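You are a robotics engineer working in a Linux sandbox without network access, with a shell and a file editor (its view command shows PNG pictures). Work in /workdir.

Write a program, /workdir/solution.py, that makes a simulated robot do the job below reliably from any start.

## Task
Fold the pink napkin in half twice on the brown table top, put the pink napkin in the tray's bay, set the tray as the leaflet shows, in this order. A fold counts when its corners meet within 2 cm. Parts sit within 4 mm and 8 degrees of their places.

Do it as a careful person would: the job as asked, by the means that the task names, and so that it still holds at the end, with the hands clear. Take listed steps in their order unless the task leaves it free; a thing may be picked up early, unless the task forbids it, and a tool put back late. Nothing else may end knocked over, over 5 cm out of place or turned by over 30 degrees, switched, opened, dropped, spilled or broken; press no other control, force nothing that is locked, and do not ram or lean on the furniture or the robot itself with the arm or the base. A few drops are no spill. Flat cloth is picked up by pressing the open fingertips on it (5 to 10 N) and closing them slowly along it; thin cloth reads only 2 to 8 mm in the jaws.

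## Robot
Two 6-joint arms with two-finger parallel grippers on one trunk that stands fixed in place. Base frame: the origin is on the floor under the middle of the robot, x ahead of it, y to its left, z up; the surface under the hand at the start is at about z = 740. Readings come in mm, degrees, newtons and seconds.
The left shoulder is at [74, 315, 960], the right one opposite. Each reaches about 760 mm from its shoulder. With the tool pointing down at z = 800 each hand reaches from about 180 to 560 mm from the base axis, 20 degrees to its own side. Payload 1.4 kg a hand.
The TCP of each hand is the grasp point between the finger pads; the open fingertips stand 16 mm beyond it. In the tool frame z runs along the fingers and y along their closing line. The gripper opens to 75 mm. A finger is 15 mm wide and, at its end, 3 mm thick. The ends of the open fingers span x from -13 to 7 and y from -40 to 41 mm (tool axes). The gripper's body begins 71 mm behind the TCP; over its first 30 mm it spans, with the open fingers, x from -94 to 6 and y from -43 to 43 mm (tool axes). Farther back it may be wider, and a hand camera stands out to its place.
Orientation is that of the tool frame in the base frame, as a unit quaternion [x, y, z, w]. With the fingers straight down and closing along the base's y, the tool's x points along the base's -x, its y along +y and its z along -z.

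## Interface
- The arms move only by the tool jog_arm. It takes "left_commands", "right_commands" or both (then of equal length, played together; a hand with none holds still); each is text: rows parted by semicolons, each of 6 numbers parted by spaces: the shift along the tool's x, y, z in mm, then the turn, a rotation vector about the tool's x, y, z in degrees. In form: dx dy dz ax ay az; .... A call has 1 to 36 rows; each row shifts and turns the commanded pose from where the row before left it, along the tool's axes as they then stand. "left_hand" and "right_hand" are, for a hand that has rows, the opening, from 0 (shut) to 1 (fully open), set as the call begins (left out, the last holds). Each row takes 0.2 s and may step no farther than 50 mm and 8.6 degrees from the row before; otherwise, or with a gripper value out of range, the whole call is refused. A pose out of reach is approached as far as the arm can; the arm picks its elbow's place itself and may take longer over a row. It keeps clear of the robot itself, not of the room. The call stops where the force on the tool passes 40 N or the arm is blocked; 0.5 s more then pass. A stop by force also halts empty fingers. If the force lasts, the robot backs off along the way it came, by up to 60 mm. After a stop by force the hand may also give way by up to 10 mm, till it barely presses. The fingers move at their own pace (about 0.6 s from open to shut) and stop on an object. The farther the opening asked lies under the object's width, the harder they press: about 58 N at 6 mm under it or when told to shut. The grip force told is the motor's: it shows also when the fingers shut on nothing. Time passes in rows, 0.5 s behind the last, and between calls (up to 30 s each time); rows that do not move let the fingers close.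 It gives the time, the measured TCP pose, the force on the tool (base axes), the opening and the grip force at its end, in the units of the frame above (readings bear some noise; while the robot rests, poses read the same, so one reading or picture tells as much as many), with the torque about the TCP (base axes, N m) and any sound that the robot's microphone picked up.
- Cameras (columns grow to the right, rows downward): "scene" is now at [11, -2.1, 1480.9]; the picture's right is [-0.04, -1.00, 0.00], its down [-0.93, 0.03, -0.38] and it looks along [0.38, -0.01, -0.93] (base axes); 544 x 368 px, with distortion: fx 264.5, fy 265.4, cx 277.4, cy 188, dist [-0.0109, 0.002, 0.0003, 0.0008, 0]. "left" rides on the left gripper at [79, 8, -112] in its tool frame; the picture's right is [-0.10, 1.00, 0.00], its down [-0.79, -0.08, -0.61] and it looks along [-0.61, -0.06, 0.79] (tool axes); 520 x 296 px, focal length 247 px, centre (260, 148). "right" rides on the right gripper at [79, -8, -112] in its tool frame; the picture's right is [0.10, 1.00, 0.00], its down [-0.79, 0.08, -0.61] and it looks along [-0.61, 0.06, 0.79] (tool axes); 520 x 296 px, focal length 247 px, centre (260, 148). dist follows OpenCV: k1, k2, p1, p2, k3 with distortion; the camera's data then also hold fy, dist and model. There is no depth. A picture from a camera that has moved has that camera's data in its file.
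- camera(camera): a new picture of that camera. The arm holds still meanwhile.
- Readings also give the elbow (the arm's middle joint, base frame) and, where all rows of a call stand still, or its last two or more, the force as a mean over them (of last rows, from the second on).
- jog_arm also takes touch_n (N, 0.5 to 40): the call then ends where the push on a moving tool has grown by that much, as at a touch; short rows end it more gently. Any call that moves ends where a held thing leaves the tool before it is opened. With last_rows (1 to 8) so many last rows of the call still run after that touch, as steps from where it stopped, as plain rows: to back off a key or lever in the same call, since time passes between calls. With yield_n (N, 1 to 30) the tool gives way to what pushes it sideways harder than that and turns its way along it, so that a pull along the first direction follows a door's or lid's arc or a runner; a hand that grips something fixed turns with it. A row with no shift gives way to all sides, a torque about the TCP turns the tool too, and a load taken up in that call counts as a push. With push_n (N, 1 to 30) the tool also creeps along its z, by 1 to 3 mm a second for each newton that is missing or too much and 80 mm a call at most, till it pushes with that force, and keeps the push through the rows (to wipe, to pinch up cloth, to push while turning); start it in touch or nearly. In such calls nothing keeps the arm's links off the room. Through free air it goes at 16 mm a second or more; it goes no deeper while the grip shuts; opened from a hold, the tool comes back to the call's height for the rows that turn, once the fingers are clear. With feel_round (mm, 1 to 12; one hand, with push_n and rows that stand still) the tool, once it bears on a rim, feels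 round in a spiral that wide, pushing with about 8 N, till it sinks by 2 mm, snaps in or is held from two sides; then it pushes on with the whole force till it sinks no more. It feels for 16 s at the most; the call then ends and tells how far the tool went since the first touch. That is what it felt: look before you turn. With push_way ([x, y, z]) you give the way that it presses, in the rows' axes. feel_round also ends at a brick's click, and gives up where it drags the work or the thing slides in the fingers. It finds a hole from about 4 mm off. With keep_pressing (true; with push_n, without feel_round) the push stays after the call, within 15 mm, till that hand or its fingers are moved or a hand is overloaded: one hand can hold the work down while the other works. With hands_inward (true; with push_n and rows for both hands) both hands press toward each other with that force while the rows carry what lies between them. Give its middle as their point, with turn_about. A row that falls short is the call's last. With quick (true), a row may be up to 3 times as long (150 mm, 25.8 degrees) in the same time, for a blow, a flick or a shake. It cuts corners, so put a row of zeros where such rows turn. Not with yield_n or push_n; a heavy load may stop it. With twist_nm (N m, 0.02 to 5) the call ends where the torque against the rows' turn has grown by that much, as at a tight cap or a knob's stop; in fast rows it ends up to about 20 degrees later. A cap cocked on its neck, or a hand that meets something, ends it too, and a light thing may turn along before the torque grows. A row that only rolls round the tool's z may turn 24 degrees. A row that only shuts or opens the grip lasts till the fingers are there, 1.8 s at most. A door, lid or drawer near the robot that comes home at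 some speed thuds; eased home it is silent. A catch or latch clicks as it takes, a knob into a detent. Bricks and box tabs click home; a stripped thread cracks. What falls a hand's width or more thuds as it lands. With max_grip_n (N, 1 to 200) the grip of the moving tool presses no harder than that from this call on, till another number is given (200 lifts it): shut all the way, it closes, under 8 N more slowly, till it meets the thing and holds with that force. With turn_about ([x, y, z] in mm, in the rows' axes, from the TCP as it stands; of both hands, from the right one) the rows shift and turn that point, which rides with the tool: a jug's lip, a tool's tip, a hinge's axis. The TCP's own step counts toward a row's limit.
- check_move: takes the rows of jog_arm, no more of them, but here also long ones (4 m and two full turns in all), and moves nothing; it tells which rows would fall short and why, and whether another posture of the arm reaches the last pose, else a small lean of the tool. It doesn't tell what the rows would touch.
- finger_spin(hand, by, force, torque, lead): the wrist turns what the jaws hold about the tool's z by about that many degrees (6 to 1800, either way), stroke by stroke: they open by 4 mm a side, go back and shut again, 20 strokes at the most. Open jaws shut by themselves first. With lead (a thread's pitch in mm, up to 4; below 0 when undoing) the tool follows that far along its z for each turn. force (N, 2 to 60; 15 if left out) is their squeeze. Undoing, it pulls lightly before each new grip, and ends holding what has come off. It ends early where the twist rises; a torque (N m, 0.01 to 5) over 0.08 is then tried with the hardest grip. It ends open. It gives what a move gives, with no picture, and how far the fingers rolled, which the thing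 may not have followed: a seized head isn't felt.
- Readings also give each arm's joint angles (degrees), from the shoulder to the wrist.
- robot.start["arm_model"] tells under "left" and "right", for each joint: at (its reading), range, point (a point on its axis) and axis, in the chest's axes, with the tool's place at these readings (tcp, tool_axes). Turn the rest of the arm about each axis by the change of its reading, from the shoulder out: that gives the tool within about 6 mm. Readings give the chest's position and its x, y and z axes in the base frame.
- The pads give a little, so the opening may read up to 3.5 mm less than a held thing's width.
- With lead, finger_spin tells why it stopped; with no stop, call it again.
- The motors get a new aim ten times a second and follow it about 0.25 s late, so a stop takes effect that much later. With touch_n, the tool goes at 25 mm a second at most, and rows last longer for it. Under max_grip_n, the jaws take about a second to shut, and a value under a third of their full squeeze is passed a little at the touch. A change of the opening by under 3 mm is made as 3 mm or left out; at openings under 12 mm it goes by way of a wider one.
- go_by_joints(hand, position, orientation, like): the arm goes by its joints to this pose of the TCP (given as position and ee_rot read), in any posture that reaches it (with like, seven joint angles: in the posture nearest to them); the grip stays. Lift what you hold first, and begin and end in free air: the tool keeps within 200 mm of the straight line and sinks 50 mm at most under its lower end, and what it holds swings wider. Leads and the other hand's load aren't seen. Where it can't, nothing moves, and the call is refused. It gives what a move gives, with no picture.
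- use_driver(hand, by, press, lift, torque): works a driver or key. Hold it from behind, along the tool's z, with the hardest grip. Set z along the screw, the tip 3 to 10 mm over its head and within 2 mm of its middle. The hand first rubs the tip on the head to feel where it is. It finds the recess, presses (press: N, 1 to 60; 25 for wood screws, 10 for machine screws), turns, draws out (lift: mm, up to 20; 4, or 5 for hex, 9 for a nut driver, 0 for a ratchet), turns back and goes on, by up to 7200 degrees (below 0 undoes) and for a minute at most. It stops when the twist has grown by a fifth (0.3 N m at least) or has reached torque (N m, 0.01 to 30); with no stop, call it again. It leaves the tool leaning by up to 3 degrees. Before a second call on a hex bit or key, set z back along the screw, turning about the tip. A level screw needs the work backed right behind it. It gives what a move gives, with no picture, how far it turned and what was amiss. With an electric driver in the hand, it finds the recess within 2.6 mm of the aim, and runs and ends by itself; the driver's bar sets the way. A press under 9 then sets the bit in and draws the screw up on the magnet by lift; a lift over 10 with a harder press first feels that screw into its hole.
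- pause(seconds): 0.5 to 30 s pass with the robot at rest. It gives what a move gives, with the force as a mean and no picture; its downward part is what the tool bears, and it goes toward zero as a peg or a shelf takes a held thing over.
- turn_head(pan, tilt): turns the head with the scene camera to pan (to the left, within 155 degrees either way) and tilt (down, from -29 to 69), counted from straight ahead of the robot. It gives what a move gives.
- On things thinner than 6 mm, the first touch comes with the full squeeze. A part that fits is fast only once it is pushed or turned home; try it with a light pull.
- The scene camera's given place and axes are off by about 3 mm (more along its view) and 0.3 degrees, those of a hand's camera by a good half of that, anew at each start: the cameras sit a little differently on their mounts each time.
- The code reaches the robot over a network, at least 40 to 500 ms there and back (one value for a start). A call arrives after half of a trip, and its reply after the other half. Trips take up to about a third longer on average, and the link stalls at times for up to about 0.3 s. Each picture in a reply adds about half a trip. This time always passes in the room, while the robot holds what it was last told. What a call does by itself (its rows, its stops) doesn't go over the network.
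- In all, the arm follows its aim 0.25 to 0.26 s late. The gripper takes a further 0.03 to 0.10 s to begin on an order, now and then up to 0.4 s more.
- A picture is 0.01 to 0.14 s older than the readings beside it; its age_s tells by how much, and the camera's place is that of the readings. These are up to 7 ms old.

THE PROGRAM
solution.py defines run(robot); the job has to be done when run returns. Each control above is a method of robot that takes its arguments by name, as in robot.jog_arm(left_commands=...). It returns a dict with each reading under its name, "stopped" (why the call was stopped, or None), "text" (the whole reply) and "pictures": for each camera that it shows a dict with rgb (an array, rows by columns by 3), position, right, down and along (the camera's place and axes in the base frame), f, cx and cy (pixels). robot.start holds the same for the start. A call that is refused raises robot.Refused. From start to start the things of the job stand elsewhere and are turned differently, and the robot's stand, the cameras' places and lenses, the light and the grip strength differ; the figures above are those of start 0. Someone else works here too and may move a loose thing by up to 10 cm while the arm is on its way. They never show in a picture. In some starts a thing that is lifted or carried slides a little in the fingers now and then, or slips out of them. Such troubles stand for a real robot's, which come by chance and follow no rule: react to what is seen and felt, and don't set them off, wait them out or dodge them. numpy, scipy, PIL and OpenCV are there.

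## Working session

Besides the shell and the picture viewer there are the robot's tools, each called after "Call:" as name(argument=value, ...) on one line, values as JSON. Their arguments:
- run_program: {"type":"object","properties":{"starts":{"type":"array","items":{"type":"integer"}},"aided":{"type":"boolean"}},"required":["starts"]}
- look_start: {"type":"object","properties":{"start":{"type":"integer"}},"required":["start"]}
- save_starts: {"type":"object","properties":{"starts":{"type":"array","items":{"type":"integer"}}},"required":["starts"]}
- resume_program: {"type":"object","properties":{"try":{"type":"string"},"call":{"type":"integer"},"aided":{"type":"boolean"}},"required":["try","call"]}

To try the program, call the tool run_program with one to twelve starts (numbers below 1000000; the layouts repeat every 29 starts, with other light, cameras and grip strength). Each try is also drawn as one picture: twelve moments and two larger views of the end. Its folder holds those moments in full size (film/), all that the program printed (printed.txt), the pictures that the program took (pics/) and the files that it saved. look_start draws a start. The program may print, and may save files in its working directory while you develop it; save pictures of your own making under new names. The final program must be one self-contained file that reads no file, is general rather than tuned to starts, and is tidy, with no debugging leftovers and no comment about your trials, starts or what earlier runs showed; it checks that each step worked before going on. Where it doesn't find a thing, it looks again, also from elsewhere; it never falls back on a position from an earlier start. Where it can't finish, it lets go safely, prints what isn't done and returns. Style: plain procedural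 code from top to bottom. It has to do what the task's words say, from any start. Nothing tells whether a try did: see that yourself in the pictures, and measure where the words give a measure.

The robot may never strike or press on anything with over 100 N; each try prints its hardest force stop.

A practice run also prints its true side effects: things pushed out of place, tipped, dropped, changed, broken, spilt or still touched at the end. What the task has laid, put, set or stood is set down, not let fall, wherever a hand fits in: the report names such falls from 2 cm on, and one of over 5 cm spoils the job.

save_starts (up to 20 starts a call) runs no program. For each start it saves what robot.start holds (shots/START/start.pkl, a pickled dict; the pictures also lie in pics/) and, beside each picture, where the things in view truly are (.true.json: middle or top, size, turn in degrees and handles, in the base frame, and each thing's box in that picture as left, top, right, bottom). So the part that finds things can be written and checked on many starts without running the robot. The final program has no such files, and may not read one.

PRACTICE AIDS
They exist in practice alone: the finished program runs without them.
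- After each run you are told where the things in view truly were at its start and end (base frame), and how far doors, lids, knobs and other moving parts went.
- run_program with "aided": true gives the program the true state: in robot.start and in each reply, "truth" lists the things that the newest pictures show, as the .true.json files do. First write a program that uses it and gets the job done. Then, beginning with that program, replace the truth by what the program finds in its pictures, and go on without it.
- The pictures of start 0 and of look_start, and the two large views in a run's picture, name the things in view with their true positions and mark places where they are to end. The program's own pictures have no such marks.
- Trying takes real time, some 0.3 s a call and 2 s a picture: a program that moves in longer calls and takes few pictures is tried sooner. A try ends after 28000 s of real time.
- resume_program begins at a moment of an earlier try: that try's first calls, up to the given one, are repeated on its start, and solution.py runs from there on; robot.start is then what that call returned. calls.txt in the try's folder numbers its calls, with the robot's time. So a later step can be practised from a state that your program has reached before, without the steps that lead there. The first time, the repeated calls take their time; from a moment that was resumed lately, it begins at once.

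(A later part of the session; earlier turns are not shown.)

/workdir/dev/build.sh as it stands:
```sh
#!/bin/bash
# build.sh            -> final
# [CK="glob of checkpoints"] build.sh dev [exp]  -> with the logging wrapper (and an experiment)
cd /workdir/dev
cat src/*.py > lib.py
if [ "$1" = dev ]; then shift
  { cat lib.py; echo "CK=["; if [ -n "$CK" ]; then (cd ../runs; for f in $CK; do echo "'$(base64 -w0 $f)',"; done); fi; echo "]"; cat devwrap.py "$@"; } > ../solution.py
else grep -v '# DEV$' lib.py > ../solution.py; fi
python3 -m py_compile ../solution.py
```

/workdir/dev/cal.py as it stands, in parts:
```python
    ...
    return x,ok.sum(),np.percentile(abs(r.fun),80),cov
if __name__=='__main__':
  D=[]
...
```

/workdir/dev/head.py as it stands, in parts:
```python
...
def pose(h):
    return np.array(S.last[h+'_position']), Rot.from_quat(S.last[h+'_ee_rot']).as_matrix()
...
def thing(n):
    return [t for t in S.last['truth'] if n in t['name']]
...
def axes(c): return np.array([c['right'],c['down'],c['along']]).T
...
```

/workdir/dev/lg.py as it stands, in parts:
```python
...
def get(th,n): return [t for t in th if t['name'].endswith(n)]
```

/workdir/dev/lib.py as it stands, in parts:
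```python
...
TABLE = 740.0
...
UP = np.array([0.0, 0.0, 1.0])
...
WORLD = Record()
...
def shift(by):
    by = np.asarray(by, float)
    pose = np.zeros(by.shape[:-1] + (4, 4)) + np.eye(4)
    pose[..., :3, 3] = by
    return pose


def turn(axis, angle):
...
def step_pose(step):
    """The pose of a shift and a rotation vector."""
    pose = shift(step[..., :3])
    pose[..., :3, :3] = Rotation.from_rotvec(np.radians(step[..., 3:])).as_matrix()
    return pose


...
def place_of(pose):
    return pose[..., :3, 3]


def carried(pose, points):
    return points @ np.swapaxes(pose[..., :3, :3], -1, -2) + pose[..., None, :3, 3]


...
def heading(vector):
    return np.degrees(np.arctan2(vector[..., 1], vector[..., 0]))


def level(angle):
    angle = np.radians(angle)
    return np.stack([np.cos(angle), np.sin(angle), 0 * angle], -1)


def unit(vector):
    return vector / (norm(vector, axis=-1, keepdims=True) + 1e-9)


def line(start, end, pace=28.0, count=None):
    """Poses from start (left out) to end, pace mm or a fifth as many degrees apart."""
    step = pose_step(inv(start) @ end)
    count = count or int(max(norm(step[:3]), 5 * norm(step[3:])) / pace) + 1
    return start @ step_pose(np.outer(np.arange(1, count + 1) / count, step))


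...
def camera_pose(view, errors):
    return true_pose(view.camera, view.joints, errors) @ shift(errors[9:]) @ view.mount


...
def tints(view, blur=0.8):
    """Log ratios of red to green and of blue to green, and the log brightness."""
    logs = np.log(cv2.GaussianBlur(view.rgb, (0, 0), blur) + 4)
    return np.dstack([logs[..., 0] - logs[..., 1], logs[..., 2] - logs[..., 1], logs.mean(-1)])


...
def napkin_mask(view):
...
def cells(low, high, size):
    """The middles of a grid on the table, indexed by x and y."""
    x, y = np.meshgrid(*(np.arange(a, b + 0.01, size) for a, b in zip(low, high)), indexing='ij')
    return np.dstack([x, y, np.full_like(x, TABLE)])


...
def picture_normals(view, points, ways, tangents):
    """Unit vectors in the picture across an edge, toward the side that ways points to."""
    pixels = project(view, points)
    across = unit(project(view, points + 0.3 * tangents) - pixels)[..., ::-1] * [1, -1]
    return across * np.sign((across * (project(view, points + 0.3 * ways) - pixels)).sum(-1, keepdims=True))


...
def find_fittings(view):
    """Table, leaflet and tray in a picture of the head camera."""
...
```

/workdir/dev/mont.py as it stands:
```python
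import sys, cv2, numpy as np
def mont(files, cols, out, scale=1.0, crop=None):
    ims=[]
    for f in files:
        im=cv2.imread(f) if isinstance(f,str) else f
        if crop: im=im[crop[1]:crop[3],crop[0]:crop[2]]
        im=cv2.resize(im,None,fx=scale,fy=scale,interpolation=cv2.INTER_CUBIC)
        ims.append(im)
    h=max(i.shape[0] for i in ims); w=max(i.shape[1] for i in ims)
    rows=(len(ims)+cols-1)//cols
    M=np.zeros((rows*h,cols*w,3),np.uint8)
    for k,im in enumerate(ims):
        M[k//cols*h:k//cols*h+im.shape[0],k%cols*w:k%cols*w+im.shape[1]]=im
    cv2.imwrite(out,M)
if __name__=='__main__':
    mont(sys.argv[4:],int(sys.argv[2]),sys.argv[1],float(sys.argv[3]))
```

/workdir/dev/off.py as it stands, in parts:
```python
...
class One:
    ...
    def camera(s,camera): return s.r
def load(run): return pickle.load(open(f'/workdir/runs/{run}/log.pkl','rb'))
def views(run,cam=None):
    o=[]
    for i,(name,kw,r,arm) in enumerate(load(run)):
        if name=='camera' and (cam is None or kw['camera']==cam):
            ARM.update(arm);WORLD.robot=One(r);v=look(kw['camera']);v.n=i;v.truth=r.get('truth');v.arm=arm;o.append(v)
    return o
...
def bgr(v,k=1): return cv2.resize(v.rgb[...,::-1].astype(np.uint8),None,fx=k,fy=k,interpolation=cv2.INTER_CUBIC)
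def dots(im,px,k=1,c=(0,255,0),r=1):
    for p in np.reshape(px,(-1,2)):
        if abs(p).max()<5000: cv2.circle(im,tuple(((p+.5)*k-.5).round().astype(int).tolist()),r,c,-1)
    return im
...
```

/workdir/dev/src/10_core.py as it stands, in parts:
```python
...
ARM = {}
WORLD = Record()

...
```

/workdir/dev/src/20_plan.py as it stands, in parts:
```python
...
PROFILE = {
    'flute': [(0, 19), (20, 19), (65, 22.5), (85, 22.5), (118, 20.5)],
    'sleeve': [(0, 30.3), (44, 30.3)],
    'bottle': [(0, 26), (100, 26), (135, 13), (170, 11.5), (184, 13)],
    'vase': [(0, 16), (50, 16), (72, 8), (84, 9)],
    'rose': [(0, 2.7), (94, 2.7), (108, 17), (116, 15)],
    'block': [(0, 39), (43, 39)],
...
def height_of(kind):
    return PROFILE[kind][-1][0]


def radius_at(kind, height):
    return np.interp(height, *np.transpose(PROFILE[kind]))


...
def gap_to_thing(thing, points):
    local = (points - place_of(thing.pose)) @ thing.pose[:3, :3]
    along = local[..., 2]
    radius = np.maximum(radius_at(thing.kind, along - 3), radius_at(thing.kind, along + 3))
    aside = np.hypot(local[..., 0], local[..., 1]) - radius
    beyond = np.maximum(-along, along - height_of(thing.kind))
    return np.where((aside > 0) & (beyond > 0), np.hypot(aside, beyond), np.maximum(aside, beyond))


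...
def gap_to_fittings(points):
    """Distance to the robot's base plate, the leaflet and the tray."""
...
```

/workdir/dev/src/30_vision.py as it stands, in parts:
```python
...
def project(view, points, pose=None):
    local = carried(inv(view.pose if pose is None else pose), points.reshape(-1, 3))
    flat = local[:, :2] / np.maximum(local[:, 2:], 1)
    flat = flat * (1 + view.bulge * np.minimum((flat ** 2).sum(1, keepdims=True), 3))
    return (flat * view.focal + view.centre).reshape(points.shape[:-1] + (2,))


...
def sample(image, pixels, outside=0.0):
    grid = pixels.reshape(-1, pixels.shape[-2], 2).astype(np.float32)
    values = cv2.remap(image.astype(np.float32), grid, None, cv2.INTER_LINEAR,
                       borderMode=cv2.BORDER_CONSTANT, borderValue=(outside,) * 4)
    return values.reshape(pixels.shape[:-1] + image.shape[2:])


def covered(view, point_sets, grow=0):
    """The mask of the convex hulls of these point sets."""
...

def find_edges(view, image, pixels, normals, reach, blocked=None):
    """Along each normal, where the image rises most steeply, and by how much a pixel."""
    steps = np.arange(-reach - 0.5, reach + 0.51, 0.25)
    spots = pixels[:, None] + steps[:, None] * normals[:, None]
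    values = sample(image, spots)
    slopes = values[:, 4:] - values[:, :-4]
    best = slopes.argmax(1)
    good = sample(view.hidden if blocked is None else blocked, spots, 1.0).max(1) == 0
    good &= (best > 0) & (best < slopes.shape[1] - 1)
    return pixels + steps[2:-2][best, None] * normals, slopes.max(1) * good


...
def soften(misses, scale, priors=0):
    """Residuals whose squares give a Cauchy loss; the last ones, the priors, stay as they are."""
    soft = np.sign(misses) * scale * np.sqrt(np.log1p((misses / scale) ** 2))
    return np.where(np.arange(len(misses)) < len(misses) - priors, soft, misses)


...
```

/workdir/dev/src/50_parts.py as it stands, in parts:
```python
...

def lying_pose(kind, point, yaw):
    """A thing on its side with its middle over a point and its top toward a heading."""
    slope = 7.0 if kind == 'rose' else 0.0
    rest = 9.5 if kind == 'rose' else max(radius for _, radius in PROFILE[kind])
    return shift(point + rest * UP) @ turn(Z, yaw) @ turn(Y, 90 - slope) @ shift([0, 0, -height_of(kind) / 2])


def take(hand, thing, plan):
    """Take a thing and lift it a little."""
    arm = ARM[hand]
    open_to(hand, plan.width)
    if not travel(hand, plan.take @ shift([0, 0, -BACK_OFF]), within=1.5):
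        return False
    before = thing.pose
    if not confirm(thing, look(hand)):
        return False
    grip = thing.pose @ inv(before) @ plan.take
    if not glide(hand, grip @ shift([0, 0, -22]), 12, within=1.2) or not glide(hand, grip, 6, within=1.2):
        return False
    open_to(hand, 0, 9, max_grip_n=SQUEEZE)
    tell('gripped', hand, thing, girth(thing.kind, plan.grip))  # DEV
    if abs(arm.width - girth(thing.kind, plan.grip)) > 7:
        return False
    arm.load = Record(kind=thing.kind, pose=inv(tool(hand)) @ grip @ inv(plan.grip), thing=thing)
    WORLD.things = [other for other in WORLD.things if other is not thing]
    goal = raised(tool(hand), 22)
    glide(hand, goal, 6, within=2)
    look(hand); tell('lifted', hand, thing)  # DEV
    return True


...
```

```bash
cd /workdir/dev; python3 - <<'E'
s=open('src/20_plan.py').read()
s=s.replace('''    radius = np.maximum(radius_at(thing.kind, along - 3), radius_at(thing.kind, along + 3))
    aside = np.hypot(local[..., 0], local[..., 1]) - radius
''','''    aside = np.hypot(local[..., 0], local[..., 1]) - radius_at(thing.kind, along)
''')
open('src/20_plan.py','w').write(s)
E
cat > src/36_things.py <<'E'


# ---------------------------------------------------------------- the round things' outlines

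# Circles that show on a thing, besides its foot, as (height, radius). The first is its mouth.
RINGS = {'flute': [(118, 19.3)], 'sleeve': [(44, 27.5)], 'vase': [(84, 6.3)],
         'bottle': [(184, 13), (122, 18)], 'rose': [(112, 16)], 'block': []}


def in_sight(view, points, but=None):
    """Whether nothing that stands on the table hides these points."""
    rays = points[:, None] + np.geomspace(3, 330, 26)[:, None] * unit(place_of(view.pose) - points)[:, None]
    gaps = [gap_to_thing(thing, rays) - 1 for thing in WORLD.things if thing is not but]
    behind = norm(rays - points[:, None], axis=-1) > norm(place_of(view.pose) - points, axis=-1)[:, None]
    return ((np.min(gaps + [gap_to_fittings(rays) + 1], 0) > 0) | behind).all(1)


def outline(view, kind, pose):
    """Points of a thing's contour in its own frame, the ways along it and out of it, and its mouth."""
    eye = place_of(inv(pose) @ view.pose)
    z = np.arange(3, height_of(kind) - 1, 2.5)[:, None]
    radius, slope = radius_at(kind, z), (radius_at(kind, z + 2) - radius_at(kind, z - 2)) / 4
    cosine = (radius - slope * (z - eye[2]))[:, 0] / norm(eye[:2])
    parts = []
    for side in (1, -1):
        out = level(heading(eye) + side * np.degrees(np.arccos(np.clip(cosine, -1, 1))))
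        parts.append(np.c_[radius * out + z * UP, slope * out + UP, out, 0 * z][abs(cosine) < 0.95])
    for index, (height, radius) in enumerate(RINGS[kind] + PROFILE[kind][:1]):
        out = level(np.linspace(0, 360, int(2.5 * radius + 12), endpoint=False))
        mouth = index == 0 and kind in ('flute', 'sleeve', 'vase')
        parts.append(np.c_[radius * out + height * UP, np.cross(UP, out), out, np.full(len(out), mouth)])
    parts = np.vstack(parts)
    rays = parts[:, None, :3] + np.geomspace(2, 150, 16)[:, None] * unit(eye - parts[:, :3])[:, None]
    parts = parts[(gap_to_thing(Record(kind=kind, pose=np.eye(4)), rays) > -0.3).all(1)]
    return parts[:, :3], parts[:, 3:6], parts[:, 6:9], parts[:, 9] > 0


def colour_planes(view, blur):
    """The picture as planes in which a change of hue counts more than one of brightness."""
    logs = 100 * np.log(cv2.GaussianBlur(view.rgb, (0, 0), blur) + 15)
    return logs - 0.6 * logs.mean(-1, keepdims=True)


def edge_field(view, blur):
    """For each pixel, the doubled direction across its edge, as long as the edge is clear."""
    down, right = np.gradient(colour_planes(view, blur) * blur ** 0.8, axis=(0, 1))
    xx, yy, xy = ((a * b).sum(-1) for a, b in ((right, right), (down, down), (right, down)))
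    return np.dstack([xx - yy, 2 * xy]) / (xx + yy + 9)[..., None] * ~view.hidden[..., None]


def seen_outline(view, thing, pose):
    points, along, out, mouth = outline(view, thing.kind, pose)
    spots = carried(pose, points)
    seen = in_sight(view, spots, thing)
    normals = picture_normals(view, spots, out @ pose[:3, :3].T, along @ pose[:3, :3].T)
    return points[seen], normals[seen], mouth[seen]


def edge_scores(view, thing, pose, candidates, blur):
    """How well the picture's edges follow the outline at each of some poses that lie near one pose."""
    points, normals, mouth = seen_outline(view, thing, pose)
    if len(points) < 10:
        return np.zeros(len(candidates))
    doubled = np.c_[normals[:, 0] ** 2 - normals[:, 1] ** 2, 2 * normals.prod(1)]
    found = sample(edge_field(view, blur), project(view, carried(candidates, points)))
    return (found * doubled).sum(-1) @ (1.0 + mouth) / (len(points) + mouth.sum())


def nudged(pose, pivot, steps):
    """A pose turned about a point and shifted, both along the base's axes."""
    return shift(pivot) @ step_pose(steps) @ shift(-pivot) @ pose


def fit_thing(views, thing, pose, spread, pivot):
    """The pose near this one at which a thing's outline lies on the edges of all pictures.

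    spread tells how far each of the six coordinates may be off. Also gives the share of the
    outline in sight that does lie on edges.
    """
    spread, change, rng = np.asarray(spread, float), np.zeros(6), np.random.default_rng(0)
    scales = [view.focal[0] / norm(pivot - place_of(view.pose)) for view in views]
    for share in (1, 0.4, 0.15):
        steps = change + share * spread * rng.normal(0, 1, (1500, 6)) * (np.arange(1500) > 0)[:, None]
        score = np.mean([edge_scores(view, thing, nudged(pose, pivot, change), nudged(pose, pivot, steps),
                                     np.clip(0.22 * share * spread[:3].max() * scale, 0.8, 3.5))
                         for view, scale in zip(views, scales)], 0)
        change = steps[(score - 0.006 * ((steps / spread) ** 2).sum(1)).argmax()]
    for reach in (2.0, 1.2, 0.8):
        now, marks = nudged(pose, pivot, change), []
        for view, scale in zip(views, scales):
            points, normals, mouth = seen_outline(view, thing, now)
            if len(points):
                pixels, image = project(view, carried(now, points)), colour_planes(view, 0.7)
                found, steep = find_edges(view, image, pixels, normals, max(reach * scale, 1.5), rising=mouth)
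                free = sample(view.hidden, pixels[None], 1.0)[0] == 0
                marks.append((view, points[free], normals[free], found[free], np.minimum(steep / 6, 1)[free]))

        def misses(step):
            return np.concatenate([[]] + [
                ((project(view, carried(nudged(pose, pivot, step), points)) - found) * normals).sum(1) * weight
                for view, points, normals, found, weight in marks])

        change = least_squares(lambda step: soften(np.r_[misses(step), 1.5 * step / spread], 0.6, 6), change).x
    weights = np.concatenate([[]] + [mark[-1] for mark in marks])
    agree = ((abs(misses(change)) < 0.9 * weights) & (weights > 0.35)).sum()
    return nudged(pose, pivot, change), agree / max(len(weights), 40)
E
python3 - <<'E'
s=open('/workdir/dev/src/30_vision.py').read()
s=s.replace('''def find_edges(view, image, pixels, normals, reach, blocked=None):
    """Along each normal, where the image rises most steeply, and by how much a pixel."""''','''def find_edges(view, image, pixels, normals, reach, blocked=None, rising=None):
    """Along each normal, where the image rises most steeply, and by how much a pixel.

    In an image of several planes any change counts, except at the pixels marked as rising.
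    """''')
s=s.replace('''    slopes = values[:, 4:] - values[:, :-4]
''','''    slopes = values[:, 4:] - values[:, :-4]
    if image.ndim == 3:
        slopes = np.where(rising[:, None], slopes.sum(-1), norm(slopes, axis=-1))
''')
open('/workdir/dev/src/30_vision.py','w').write(s)
E
./build.sh; cat >> off.py <<'E'
def truth_things(truth):
    o=[]
    for t in truth or []:
        kind=t['name'].split()[-1];c=np.array(t.get('centre',t.get('top')))
        if kind in PROFILE: o.append(Record(kind=kind,c=c,pose=shift(c)@turn(Z,t['yaw'])@turn(Y,t['tilt'])@shift([0,0,-height_of(kind)/2])))
        if kind=='tray': WORLD.tray=shift([*c[:2],TABLE])@turn(Z,t['yaw']+90)
    WORLD.leaflet=shift([900,0,740]);WORLD.things=o
    return o
def draw(v,t,pose,k=2,im=None,c=(0,255,0)):
    im=bgr(v,k) if im is None else im
    p,n,m=seen_outline(v,t,pose)
    return dots(im,project(v,carried(pose,p)),k,c,1) if len(p) else im
def crop(im,v,t,pose,k,size=420):
    c=project(v,carried(pose,np.array([[0,0,height_of(t.kind)/2]])))[0]*k
    return cv2.getRectSubPix(im,(size,size),tuple(c.astype(float)))
E
cat > t6.py <<'E'
from off import *
ims=[]
for r,L_ in (('061_start2',((70,'sleeve'),(111,'sleeve'),(173,'bottle'),(216,'bottle'),(217,'bottle'),(264,'vase'),(304,'vase'),(326,'flute'))),('061_start20',((355,'flute'),(372,'flute'),(388,'flute'),(330,'rose')))):
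    V={v.n:v for v in views(r)}
    for n,kind in L_:
        v=V[n];T=[t for t in truth_things(v.truth) if t.kind==kind];t=min(T,key=lambda t:norm(t.c-place_of(v.pose)))
        t0=time.time();p,a=fit_thing([v],t,t.pose,[6,6,4,1,1,1+5*(kind=='rose')],t.c);print(n,kind,carried(p,np.array([[0,0,height_of(kind)/2]]))[0]-t.c,'%.2f %.1fs'%(a,time.time()-t0))
        k=2 if n in(111,216,304,372) else 3;ims.append(crop(draw(v,t,p,k),v,t,p,k))
mont(ims,4,'m.png')
E
python3 t6.py
```

```text
70 sleeve [ 3.1  2.  -3.1] 0.78 0.6s
111 sleeve [ 1.8 -0.5  4.1] 0.83 0.5s
173 bottle [ 8.2  3.5 -3.3] 0.59 0.8s
216 bottle [13.6 -0.9  0.9] 0.49 0.6s
217 bottle [ 4.1 -2.2  1.1] 0.68 0.4s
264 vase [0.2 1.7 1.5] 0.64 0.3s
304 vase [ 2.2 -1.  -0.5] 0.48 0.3s
326 flute [-3.6  1.9  1.5] 0.79 0.5s
355 flute [-0.4  0.8  1.3] 0.82 0.6s
372 flute [0.7 1.9 2.2] 0.86 0.4s
388 flute [ 4.3 -3.7 -0.3] 0.84 0.3s
330 rose [  2.  -13.6   0.4] 0.10 0.3s
```

View /workdir/dev/m.png

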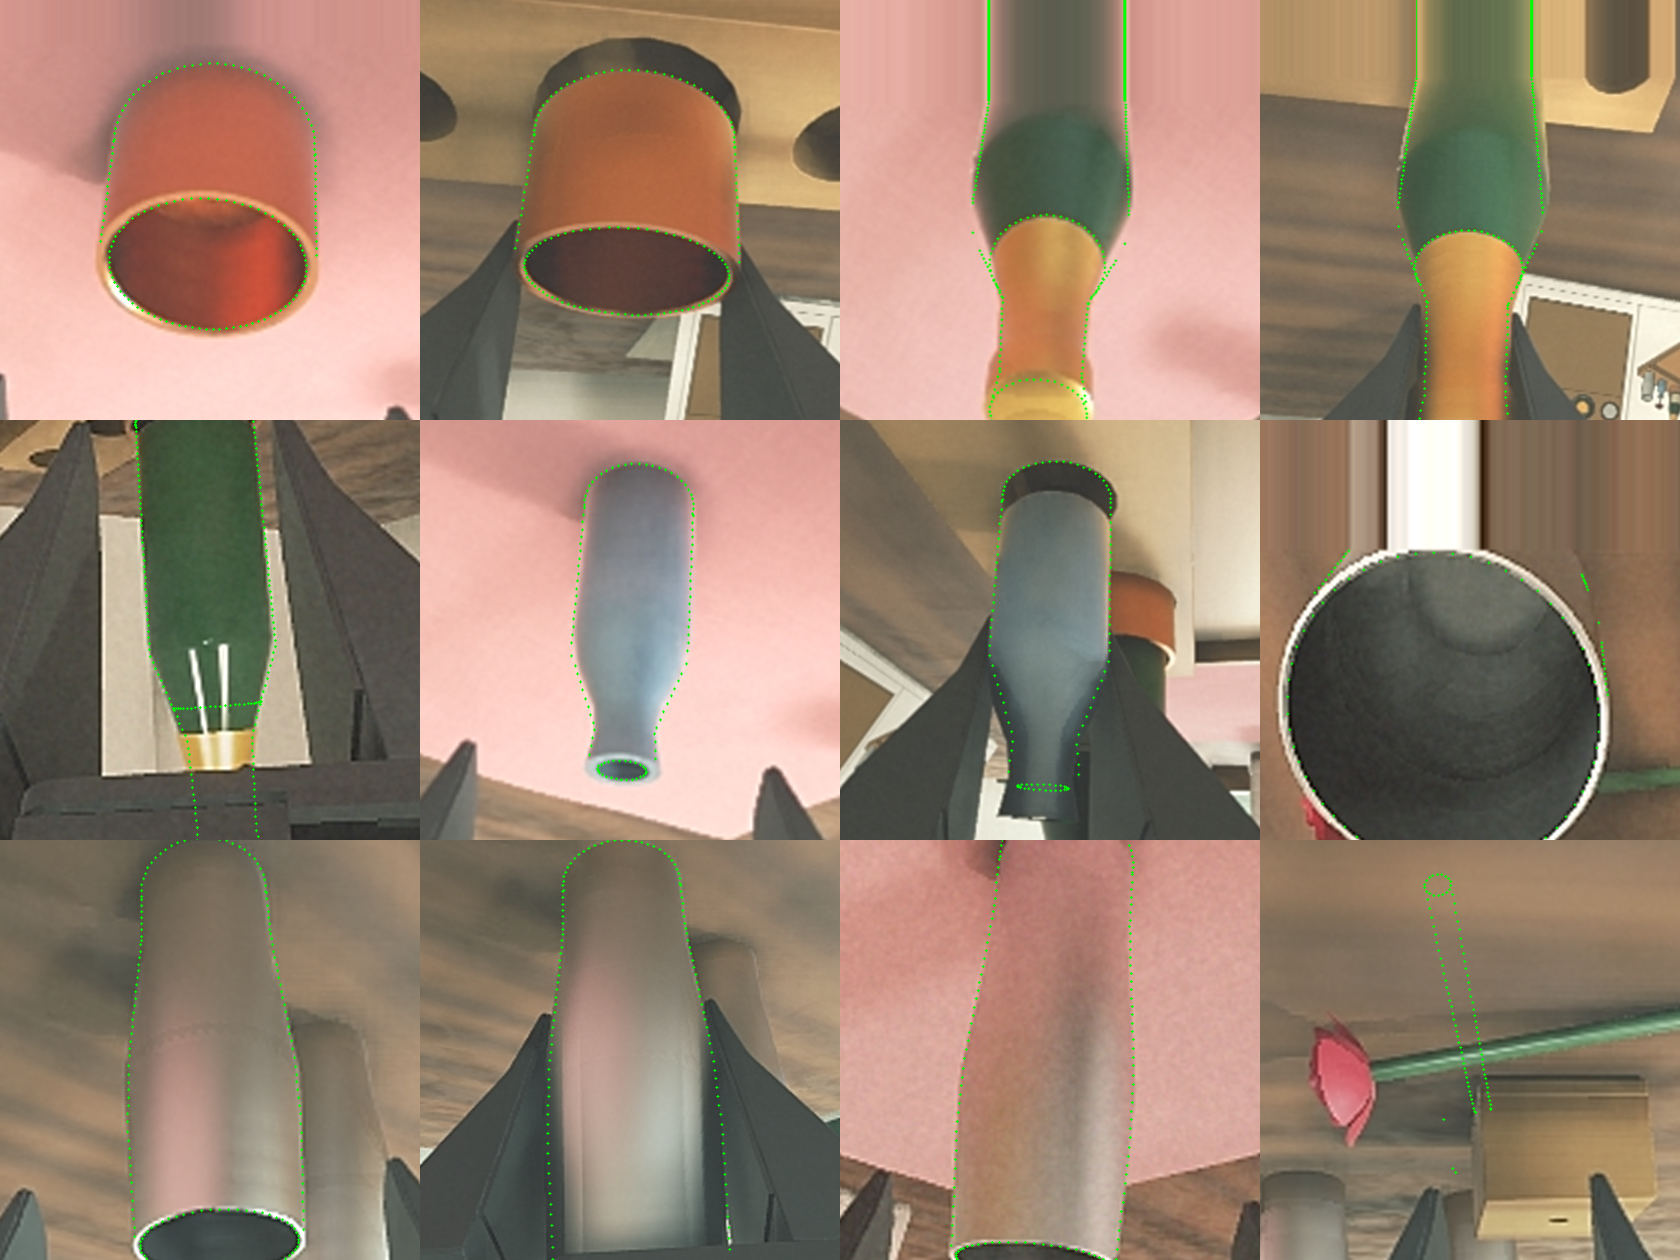

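```bash
cd /workdir/dev; cat > t7.py <<'E'
from off import *
def rect(v,pose,H,k=4,W=34):
    eye=place_of(inv(pose)@v.pose);side=level(heading(eye)+90)
    z,y=np.meshgrid(np.arange(H+8,-8,-1/k),np.arange(-W,W,1/k),indexing='ij')
    im=sample(v.rgb,project(v,carried(pose,(y[...,None]*side+z[...,None]*UP).reshape(-1,3)).reshape(z.shape+(3,))))[...,::-1].astype(np.uint8).copy()
    for h in range(0,H+1,10):
        r=int((H+8-h)*k);cv2.line(im,(0,r),(12,r),(0,255,255),1);cv2.putText(im,str(h),(13,r+4),0,.35,(0,255,255),1)
    return im
def prof(im,kind,H,k=4,W=34):
    for h in np.arange(0,H,2.):
        for s in(1,-1): cv2.circle(im,(int((W+s*radius_at(kind,h))*k),int((H+8-h)*k)),1,(0,255,0),-1)
    return im
ims=[]
for r,L_ in (('061_start2',((217,'bottle'),(226,'bottle'),(133,'bottle'),(304,'vase'))),('061_start20',((125,'bottle'),(228,'bottle'),(248,'vase'),(388,'flute')))):
    V={v.n:v for v in views(r)}
    for n,kind in L_:
        v=V[n];T=[t for t in truth_things(v.truth) if t.kind==kind];t=min(T,key=lambda t:norm(t.c-place_of(v.pose)))
        p,a=fit_thing([v],t,t.pose,[3,3,1.5,1,1,1],t.c);H=height_of(kind);ims.append(prof(rect(v,p,H),kind,H))
mont(ims,8,'m.png',0.85)
E
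python3 t7.py
```

```text
(no output)
```

View /workdir/dev/m.png

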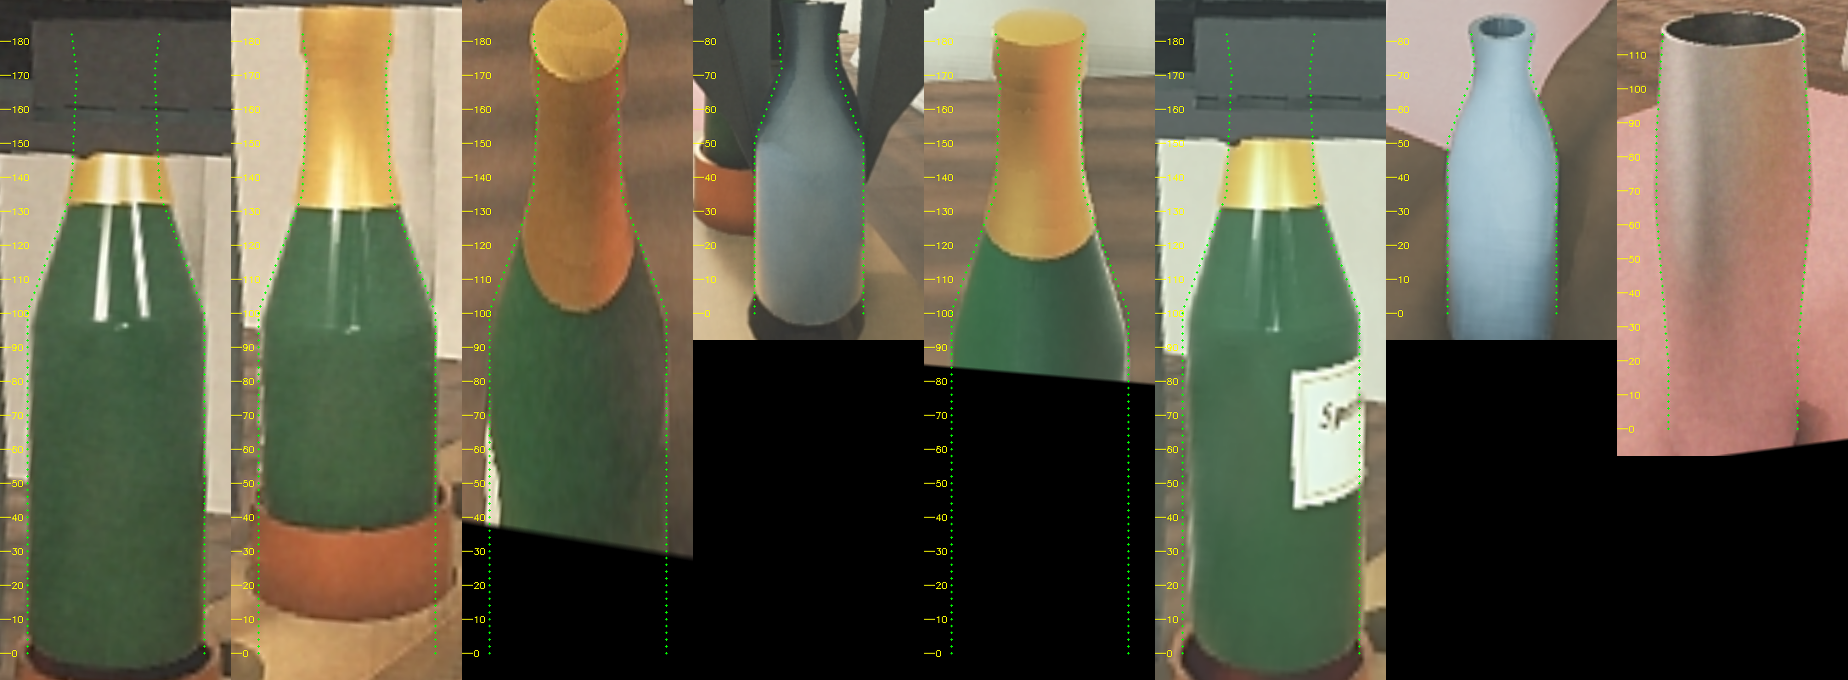

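```bash
cd /workdir/dev; python3 - <<'E'
s=open('src/20_plan.py').read()
s=s.replace("[(0, 26), (100, 26), (135, 13), (170, 11.5), (184, 13)]","[(0, 26), (95, 26), (130, 15.5), (146, 12.7), (168, 12.3), (171, 13.6), (184, 13.6)]")
s=s.replace("[(0, 16), (50, 16), (72, 8), (84, 9)]","[(0, 16), (48, 16), (70, 7.7), (84, 9.2)]")
s=s.replace("[(0, 2.7), (94, 2.7), (108, 17), (116, 15)]","[(0, 2.7), (100, 2.7), (108, 16.5), (116, 11)]")
open('src/20_plan.py','w').write(s)
s=open('src/36_things.py').read()
s=s.replace("[(184, 13), (122, 18)], 'rose': [(112, 16)]","[(184, 13.4), (130, 15.6)], 'rose': [(108, 16.5)]")
open('src/36_things.py','w').write(s)
E
./build.sh; cat > data.py <<'E'
from off import *
import os
def sets():
    "scene view + left views before anything is touched, with the truth"
    for r in sorted(os.listdir('/workdir/runs')):
        if r[:3] in os.environ.get('R','012 013 014 055 057 060 062').split():
            V=views(r);k=[i for i,v in enumerate(V) if v.camera=='right'];V=V[:k[0]] if k else V
            th={}
            for v in V:
                for t in v.truth or []: th[(t['name'],round(t.get('centre',t.get('top'))[0]/30),round(t.get('centre',t.get('top'))[1]/30))]=t
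            err=V[-1].arm['left'].errors
            for v in V[1:]: v.pose=camera_pose(v,err) if err.any() else None
            if len(V)>1 and V[1].pose is None:
                Lg=load(r);err=Lg[V[-1].n+1][3]['left'].errors
                for v in V[1:]: v.pose=camera_pose(v,err)
            yield r,V,list(th.values())
E
cat > t8.py <<'E'
from data import *
np.set_printoptions(precision=2)
S={}
def neutral(v):
    g=cells((WORLD.tray[0,3]-160,WORLD.tray[1,3]-150),(WORLD.tray[0,3]+480,WORLD.tray[1,3]+950),12);px=project(v,g)
    T=tints(v);ok=(sample(v.hidden|napkin_mask(v),px,1.0)==0)&(gap_to_fittings(g+5*UP)>10)
    return T-np.median(sample(T,px)[ok],0),np.median(sample(T,px)[ok],0)
for r,V,th in sets():
    T=truth_things(th)
    for v in V:
        N,med=neutral(v);cam=v.camera[0];S.setdefault(('table',cam),[]).append(med)
        for t in T:
            eye=place_of(inv(t.pose)@v.pose);h=heading(eye)
            def side(z0,z1): return np.array([radius_at(t.kind,z)*level(h+a)+z*UP for z in np.linspace(z0,z1,6) for a in(-25,0,25)])
            def top(r): return np.array([q*r*level(a)+height_of(t.kind)*UP for q in(.3,1) for a in range(0,360,45)])
            P={'flute':{'mouth':top(9),'body':side(30,100)},'sleeve':{'sleeve':side(10,35),'sl in':top(15)},'vase':{'vase':side(25,62)},'bottle':{'green':side(90,120),'foil':side(138,180)},'block':{'block':top(15)},'rose':{}}[t.kind]
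            for k,p in P.items():
                w=carried(t.pose,p);px=project(v,w);ok=in_sight(v,w,t)&(sample(v.hidden,px[None],1.0)[0]==0)
                if ok.mean()>.7: S.setdefault((k,cam),[]).append(np.median(sample(N,px[None])[0][ok],0))
            if t.kind=='rose':
                g=cells(t.c[:2]-70,t.c[:2]+70,2)+12*UP;px=project(v,g);c=sample(N,px).reshape(-1,3);ok=(sample(v.hidden,px,1.0)==0).ravel()&in_sight(v,g.reshape(-1,3),t)
                if ok.mean()>.9:
                    c=c[ok];S.setdefault(('bloom',cam),[]).append(np.median(c[np.argsort(-c[:,0]-c[:,1])[:50]],0));S.setdefault(('stem',cam),[]).append(np.median(c[np.argsort(c[:,0]+c[:,1])[:60]],0))
for k in sorted(S): a=np.array(S[k]);print(k,len(a),'med',np.median(a,0),'p5',np.percentile(a,5,0),'p95',np.percentile(a,95,0))
E
python3 t8.py
```

```text
('block', 'l') 39 med [ 0.   -0.18  0.31] p5 [-0.03 -0.21  0.17] p95 [ 0.02 -0.1   0.42]
('block', 's') 27 med [ 0.06 -0.18  0.28] p5 [ 0.05 -0.19  0.19] p95 [ 0.1  -0.16  0.34]
('bloom', 'l') 3 med [ 0.64  0.24 -0.18] p5 [ 0.58  0.24 -0.35] p95 [0.66 0.26 0.15]
('bloom', 's') 10 med [ 0.44  0.16 -0.13] p5 [ 0.28  0.14 -0.21] p95 [0.5  0.19 0.05]
('body', 'l') 60 med [-0.02  0.08 -0.03] p5 [-0.1   0.01 -0.25] p95 [0.07 0.12 0.23]
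('body', 's') 54 med [-0.03  0.05 -0.11] p5 [-0.1   0.02 -0.23] p95 [ 0.01  0.09 -0.04]
('foil', 'l') 20 med [ 0.07 -0.35  0.  ] p5 [ 0.04 -0.47 -0.22] p95 [ 0.15 -0.26  0.18]
('foil', 's') 27 med [ 0.15 -0.23 -0.04] p5 [ 0.07 -0.28 -0.16] p95 [ 0.2  -0.2   0.03]
('green', 'l') 43 med [-0.5  -0.08 -0.38] p5 [-0.62 -0.25 -0.77] p95 [-0.38 -0.02 -0.2 ]
('green', 's') 27 med [-0.38 -0.02 -0.38] p5 [-0.41 -0.05 -0.43] p95 [-0.29  0.02 -0.26]
('mouth', 'l') 47 med [-0.23  0.17 -0.57] p5 [-0.28  0.09 -0.77] p95 [-0.14  0.19 -0.33]
('mouth', 's') 54 med [-0.2   0.16 -0.54] p5 [-0.23  0.14 -0.61] p95 [-0.17  0.19 -0.43]
('sl in', 'l') 24 med [ 0.34 -0.04 -0.34] p5 [ 0.2  -0.15 -0.53] p95 [ 0.51  0.05 -0.21]
('sl in', 's') 27 med [ 0.35 -0.04 -0.3 ] p5 [ 0.22 -0.08 -0.36] p95 [ 0.45 -0.01 -0.26]
('sleeve', 'l') 32 med [ 0.11 -0.   -0.39] p5 [ 0.01 -0.05 -0.61] p95 [ 0.22  0.06 -0.08]
('sleeve', 's') 26 med [ 0.05  0.04 -0.44] p5 [-0.02  0.01 -0.5 ] p95 [ 0.14  0.08 -0.34]
('stem', 'l') 3 med [-0.33 -0.04 -0.22] p5 [-0.33 -0.05 -0.44] p95 [-0.27 -0.03  0.09]
('stem', 's') 10 med [-0.15 -0.01 -0.12] p5 [-0.18 -0.37 -0.31] p95 [0.06 0.03 0.37]
('table', 'l') 201 med [ 0.19 -0.18  4.79] p5 [ 0.1  -0.24  4.61] p95 [ 0.25 -0.1   5.28]
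('table', 's') 27 med [ 0.16 -0.16  4.68] p5 [ 0.08 -0.2   4.52] p95 [ 0.21 -0.14  4.75]
('vase', 'l') 25 med [-0.3   0.24  0.19] p5 [-0.33  0.2  -0.03] p95 [-0.21  0.26  0.54]
('vase', 's') 27 med [-0.28  0.2   0.1 ] p5 [-0.3   0.19 -0.04] p95 [-0.25  0.23  0.23]
```

```bash
cd /workdir/dev; cat > src/38_survey.py <<'E'


# ---------------------------------------------------------------- finding the things

# Coloured bands of the things: the tints against the table's, and from what height to what height.
BANDS = {'bottle': [((-0.44, -0.04, -0.38), 50, 122), ((0.11, -0.3, 0.0), 138, 182)],
         'sleeve': [((0.33, -0.04, -0.3), 30, 44)],
         'vase': [((-0.29, 0.22, 0.15), 12, 78)],
         'block': [((0.04, -0.18, 0.3), 43, 43)],
         'flute': [((-0.21, 0.16, -0.55), 118, 118)],
         'rose': [((0.55, 0.2, -0.15), 106, 110), ((-0.3, -0.03, -0.15), 4, 90)]}
KINDS = ('bottle', 'sleeve', 'vase', 'block', 'flute', 'flute', 'rose')


def table_cells(size):
    x, y = place_of(WORLD.tray)[:2]
    return cells((x - 165, y - 200), (x + 520, y + 940), size).reshape(-1, 3)


def likeness(view, colour):
    """How much each pixel has this colour, from 0 for the table's own colour to 1."""
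    if not hasattr(view, 'tints'):
        spots = table_cells(12)
        pixels = project(view, spots[gap_to_fittings(spots + 5 * UP) > 10])[None]
        bare = sample(view.hidden | napkin_mask(view), pixels, 1.0)[0] == 0
        view.tints = tints(view)
        if bare.sum() > 12:
            WORLD.wood[view.camera] = np.median(sample(view.tints, pixels)[0][bare], 0)
        view.tints -= WORLD.wood.get(view.camera, WORLD.wood['scene'])
    weights = np.array([1, 1, 0.3])
    return np.clip(1.2 - 1.3 * norm((view.tints - colour) * weights, axis=-1) / norm(colour * weights), 0, 1)


def colour_scores(views, kind, poses):
    """How well the pictures show a thing's colours at each pose, and other colours beside it."""
    axes, total = poses[:, None, :3, 2], 0
    for colour, low, high in BANDS[kind]:
        z = np.linspace(low, high, int((high - low) / 16) + 1 + (high > low))[:, None]
        middles, radius, found, seen = place_of(poses)[:, None] + z * axes, radius_at(kind, z), 0, 0
        for view in views:
            side = unit(np.cross(axes, place_of(view.pose) - middles))
            ways = np.array([0 * side, side, -side, np.cross(side, axes), np.cross(axes, side)])
            inside = project(view, middles + 0.55 * radius * ways)
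            beside = project(view, middles + (radius + 7) * ways[1:3])
            image = likeness(view, colour) * ~view.hidden
            weight = 1 - sample(view.hidden, inside.reshape(-1, 1, len(z), 2)[:, 0].T.T, 1.0).reshape(inside.shape[:-1]).mean(0)
            found += (sample(image, inside).mean(0) - 0.8 * weight * sample(image, beside).mean(0)).mean(1)
            seen += weight.mean(1)
        total += found / (seen + 0.3)
    return total / len(BANDS[kind])


def lying_pose(kind, point, yaw, along=0.5):
    """A thing on its side with its top toward a heading and this share of its length over a point."""
    slope = 7.0 if kind == 'rose' else 0.0
    rest = 9.5 if kind == 'rose' else max(radius for _, radius in PROFILE[kind])
    middle = point + (0.5 - along) * height_of(kind) * level(yaw) + rest * UP
    return shift(middle) @ turn(Z, yaw) @ turn(Y, 90 - slope) @ shift([0, 0, -height_of(kind) / 2])


def lying_candidates(views, kind, spots):
    """Poses on the side that have the first coloured band where that colour shows most."""
    colour, low, high = BANDS[kind][0]
    along = (low + high) / 2 / height_of(kind)
    lifted = spots + radius_at(kind, (low + high) / 2) * UP
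    shown = sum(sample(likeness(view, colour) * ~view.hidden, project(view, lifted)) for view in views)
    spots = spots[np.argsort(-shown)[:250]]
    return np.concatenate([lying_pose(kind, spots, yaw, along) for yaw in np.arange(0.0, 360, 6)])


def surface_points(thing, grow=0):
    heights = np.linspace(0, height_of(thing.kind), int(height_of(thing.kind) / 12) + 2)[:, None, None]
    return carried(thing.pose, (radius_at(thing.kind, heights) + grow) * level(np.arange(0, 360, 30)) + heights * UP)


def hide(view, things):
    """The view with these things masked."""
    slices = [rings[k:k + 2].reshape(-1, 3) for rings in map(surface_points, things) for k in range(len(rings) - 1)]
    return Record(**{**vars(view), 'hidden': view.hidden | covered(view, slices, 1)})


def search(views, kind, spots):
    """The thing that the pictures show best, standing or else lying."""
    best = Record(kind=kind, score=0, placed=False)
    if kind != 'rose':
        scores = colour_scores(views, kind, shift(spots))
        best.score, best.pose = scores.max(), shift(spots[scores.argmax()])
    if kind == 'rose':
        poses = lying_candidates(views, kind, spots)
        scores = colour_scores(views, kind, poses)
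        best.score, best.pose = scores.max(), poses[scores.argmax()]
    return best


def find_things(views):
    WORLD.things = []
    for kind in KINDS:
        spots = table_cells(4)
        gaps = [gap_to_fittings(spots + 10 * UP)] + [gap_to_thing(thing, spots + 10 * UP) for thing in WORLD.things]
        thing = search(views, kind, spots[np.min(gaps, 0) > 8])
        WORLD.things.append(thing)
        views = [hide(view, [thing]) for view in views]
E
python3 - <<'E'
s=open('/workdir/dev/src/38_survey.py').read()
s=s.replace("weight = 1 - sample(view.hidden, inside.reshape(-1, 1, len(z), 2)[:, 0].T.T, 1.0).reshape(inside.shape[:-1]).mean(0)","weight = 1 - sample(view.hidden, inside, 1.0).mean(0)")
open('/workdir/dev/src/38_survey.py','w').write(s)
s=open('/workdir/dev/src/30_vision.py').read()
s=s.replace('''    grid = pixels.reshape(-1, pixels.shape[-2], 2).astype(np.float32)
    values = cv2.remap(image.astype(np.float32), grid, None, cv2.INTER_LINEAR,
                       borderMode=cv2.BORDER_CONSTANT, borderValue=(outside,) * 4)
    return values.reshape(pixels.shape[:-1] + image.shape[2:])
''','''    count = pixels.size // 2
    grid = np.resize(pixels.astype(np.float32), (count // 1000 + 1, 1000, 2))
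    values = cv2.remap(image.astype(np.float32), grid, None, cv2.INTER_LINEAR,
                       borderMode=cv2.BORDER_CONSTANT, borderValue=(outside,) * 4)
    return values.reshape((-1,) + image.shape[2:])[:count].reshape(pixels.shape[:-1] + image.shape[2:])
''')
open('/workdir/dev/src/30_vision.py','w').write(s)
s=open('/workdir/dev/src/50_parts.py').read()
a=s.index('def lying_pose');b=s.index('def take(')
open('/workdir/dev/src/50_parts.py','w').write(s[:a]+s[b:])
s=open('/workdir/dev/src/10_core.py').read()
open('/workdir/dev/src/10_core.py','w').write(s.replace("WORLD = Record()","WORLD = Record(things=[], wood={})"))
E
./build.sh; cat > t9.py <<'E'
from data import *
def report(T):
    o=[]
    for t in WORLD.things:
        c=carried(t.pose,np.array([[0,0,height_of(t.kind)/2]]))[0];d=min([norm((u.c-c)[:2]) for u in T if u.kind==t.kind],default=-1)
        o.append('%s %.2f %s'%(t.kind[:2],t.score,('%2d'%d if d<12 else '!!%d'%d)))
    return ' | '.join(o)
if __name__=='__main__':
  for r,V,th in sets():
    T=truth_things(th);find_fittings(V[0]) if 0 else 0;L.dbg=lambda *a:0;find_fittings(V[0]);t0=time.time()
    find_things(V[:1]);a=report(T);print(r,a,'%.1f'%(time.time()-t0))
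    if len(V)>8 and len(sys.argv)>1: find_things([V[0]]+V[-2:]);print('   3 views ',report(T))
E
python3 t9.py 1
```

```text
012_start19 bo 0.56 !!23 | sl 0.62 10 | va 0.72  5 | bl 0.67  7 | fl 0.76  5 | fl 0.60  8 | ro 0.12 !!291 1.3
   3 views  bo 0.56 !!14 | sl 0.68 !!14 | va 0.78  1 | bl 0.70 11 | fl 0.86  5 | fl 0.60  8 | ro 0.49  4
012_start4 bo 0.48 !!16 | sl 0.70  6 | va 0.66  3 | bl 0.70 !!17 | fl 0.75  3 | fl 0.75  3 | ro 0.27  8 1.9
   3 views  bo 0.60  7 | sl 0.78  6 | va 0.72  4 | bl 0.82  8 | fl 0.86  3 | fl 0.75  3 | ro 0.55 10
013_start18 bo 0.59 !!19 | sl 0.68  6 | va 0.62 10 | bl 0.74  5 | fl 0.76  3 | fl 0.66  4 | ro 0.25  5 2.8
   3 views  bo 0.56  5 | sl 0.74  5 | va 0.71  1 | bl 0.78  5 | fl 0.80  3 | fl 0.66  4 | ro 0.37  7
013_start20 bo 0.52 !!21 | sl 0.67  8 | va 0.58  4 | bl 0.72 !!13 | fl 0.69  4 | fl 0.71  3 | ro 0.45  1 1.5
   3 views  bo 0.52 !!12 | sl 0.67  5 | va 0.71  5 | bl 0.70 10 | fl 0.78  4 | fl 0.77  6 | ro 0.62  1
013_start21 bo 0.63 !!15 | sl 0.59  6 | va 0.70  1 | bl 0.66  7 | fl 0.71  5 | fl 0.65  3 | ro 0.49  4 1.9
   3 views  bo 0.61 !!12 | sl 0.55  7 | va 0.78  2 | bl 0.76 10 | fl 0.81  3 | fl 0.76  2 | ro 0.56  3
013_start24 bo 0.49 !!14 | sl 0.69  8 | va 0.64  2 | bl 0.62  3 | fl 0.74  2 | fl 0.72  0 | ro 0.47  3 2.3
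   3 views  bo 0.57  6 | sl 0.63  1 | va 0.77  2 | bl 0.75 !!12 | fl 0.77  0 | fl 0.74  2 | ro 0.59  3
014_start11 bo 0.62 !!14 | sl 0.67  9 | va 0.70  9 | bl 0.69  7 | fl 0.70  3 | fl 0.69  4 | ro 0.51  1 1.4
   3 views  bo 0.59  6 | sl 0.71  9 | va 0.77  2 | bl 0.79  9 | fl 0.75  4 | fl 0.69  4 | ro 0.61  1
014_start2 bo 0.57 !!13 | sl 0.64 11 | va 0.66  3 | bl 0.73  9 | fl 0.76  3 | fl 0.62  0 | ro 0.52  5 1.4
   3 views  bo 0.61  6 | sl 0.64  6 | va 0.71  2 | bl 0.83 10 | fl 0.85  3 | fl 0.75  5 | ro 0.56  5
014_start23 bo 0.53 !!16 | sl 0.72  7 | va 0.55  7 | bl 0.69  9 | fl 0.74  8 | fl 0.73  8 | ro 0.43  4 2.2
   3 views  bo 0.52  5 | sl 0.68  5 | va 0.60  5 | bl 0.85  9 | fl 0.78  4 | fl 0.74  8 | ro 0.52  0
014_start48 bo 0.54 !!12 | sl 0.56  7 | va 0.70  6 | bl 0.72  7 | fl 0.76  6 | fl 0.63 !!18 | ro 0.17 !!425 1.7
   3 views  bo 0.49  5 | sl 0.65  8 | va 0.77  6 | bl 0.73  4 | fl 0.76  6 | fl 0.65 !!18 | ro 0.45  8
055_start12 bo 0.49  8 | sl 0.71  7 | va 0.69  5 | bl 0.58 10 | fl 0.73  1 | fl 0.62  2 | ro 0.31  3 2.4
055_start15 bo 0.42  8 | sl 0.73  5 | va 0.72  3 | bl 0.73  6 | fl 0.77  0 | fl 0.50 !!280 | ro 0.45  3 1.4
055_start19 bo 0.56 !!23 | sl 0.62 10 | va 0.72  5 | bl 0.67  7 | fl 0.76  4 | fl 0.60  8 | ro 0.11 !!633 1.0
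055_start2 bo 0.57 !!13 | sl 0.64 11 | va 0.66  3 | bl 0.73  9 | fl 0.76  2 | fl 0.62  0 | ro 0.52  5 1.0
055_start20 bo 0.50 !!18 | sl 0.64  3 | va 0.59  2 | bl 0.72 !!14 | fl 0.72  4 | fl 0.73  2 | ro 0.44  1 1.0
055_start21 bo 0.63 !!20 | sl 0.57  5 | va 0.68  1 | bl 0.67  5 | fl 0.69  0 | fl 0.66  3 | ro 0.50  3 1.3
055_start5 bo 0.52  9 | sl 0.68 11 | va 0.66  8 | bl 0.70  7 | fl 0.69  6 | fl 0.62  8 | ro 0.51  5 1.2
055_start7 bo 0.57 !!12 | sl 0.70  7 | va 0.64  8 | bl 0.64  7 | fl 0.76  2 | fl 0.74  8 | ro 0.35  3 1.2
057_start12 bo 0.49  8 | sl 0.71  7 | va 0.69  5 | bl 0.57 10 | fl 0.73  1 | fl 0.62  2 | ro 0.31  3 0.9
057_start19 bo 0.56 !!23 | sl 0.63 11 | va 0.67  4 | bl 0.66  4 | fl 0.77  4 | fl 0.68  8 | ro 0.12 !!290 0.9
057_start2 bo 0.57 !!13 | sl 0.64 11 | va 0.66  3 | bl 0.73  9 | fl 0.76  2 | fl 0.62  0 | ro 0.52  5 1.5
057_start20 bo 0.51 !!13 | sl 0.63  4 | va 0.59  3 | bl 0.71 !!14 | fl 0.72  5 | fl 0.73  2 | ro 0.44  2 1.3
060_start18 bo 0.59 !!19 | sl 0.68  6 | va 0.62 10 | bl 0.74  5 | fl 0.76  3 | fl 0.66  4 | ro 0.25  4 1.0
   3 views  bo 0.56  5 | sl 0.74  4 | va 0.70  1 | bl 0.79  5 | fl 0.80  3 | fl 0.65  1 | ro 0.38  7
060_start2 bo 0.57 !!13 | sl 0.64 11 | va 0.66  3 | bl 0.73  9 | fl 0.76  2 | fl 0.62  0 | ro 0.52  5 1.4
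   3 views  bo 0.61  9 | sl 0.66 11 | va 0.67  3 | bl 0.81 10 | fl 0.86  4 | fl 0.77  6 | ro 0.57  5
060_start20 bo 0.51 !!13 | sl 0.63  4 | va 0.59  3 | bl 0.71 !!14 | fl 0.72  5 | fl 0.73  2 | ro 0.44  2 0.9
   3 views  bo 0.51 !!13 | sl 0.66  4 | va 0.69  6 | bl 0.71 !!14 | fl 0.80  5 | fl 0.80  2 | ro 0.58  7
062_start17 bo 0.54 !!14 | sl 0.67 !!12 | va 0.70  7 | bl 0.59  5 | fl 0.57  3 | fl 0.42 !!54 | ro 0.41  1 1.3
062_start26 bo 0.56 !!14 | sl 0.72  6 | va 0.62 10 | bl 0.72 !!12 | fl 0.76  0 | fl 0.68  1 | ro 0.41  2 1.4
```

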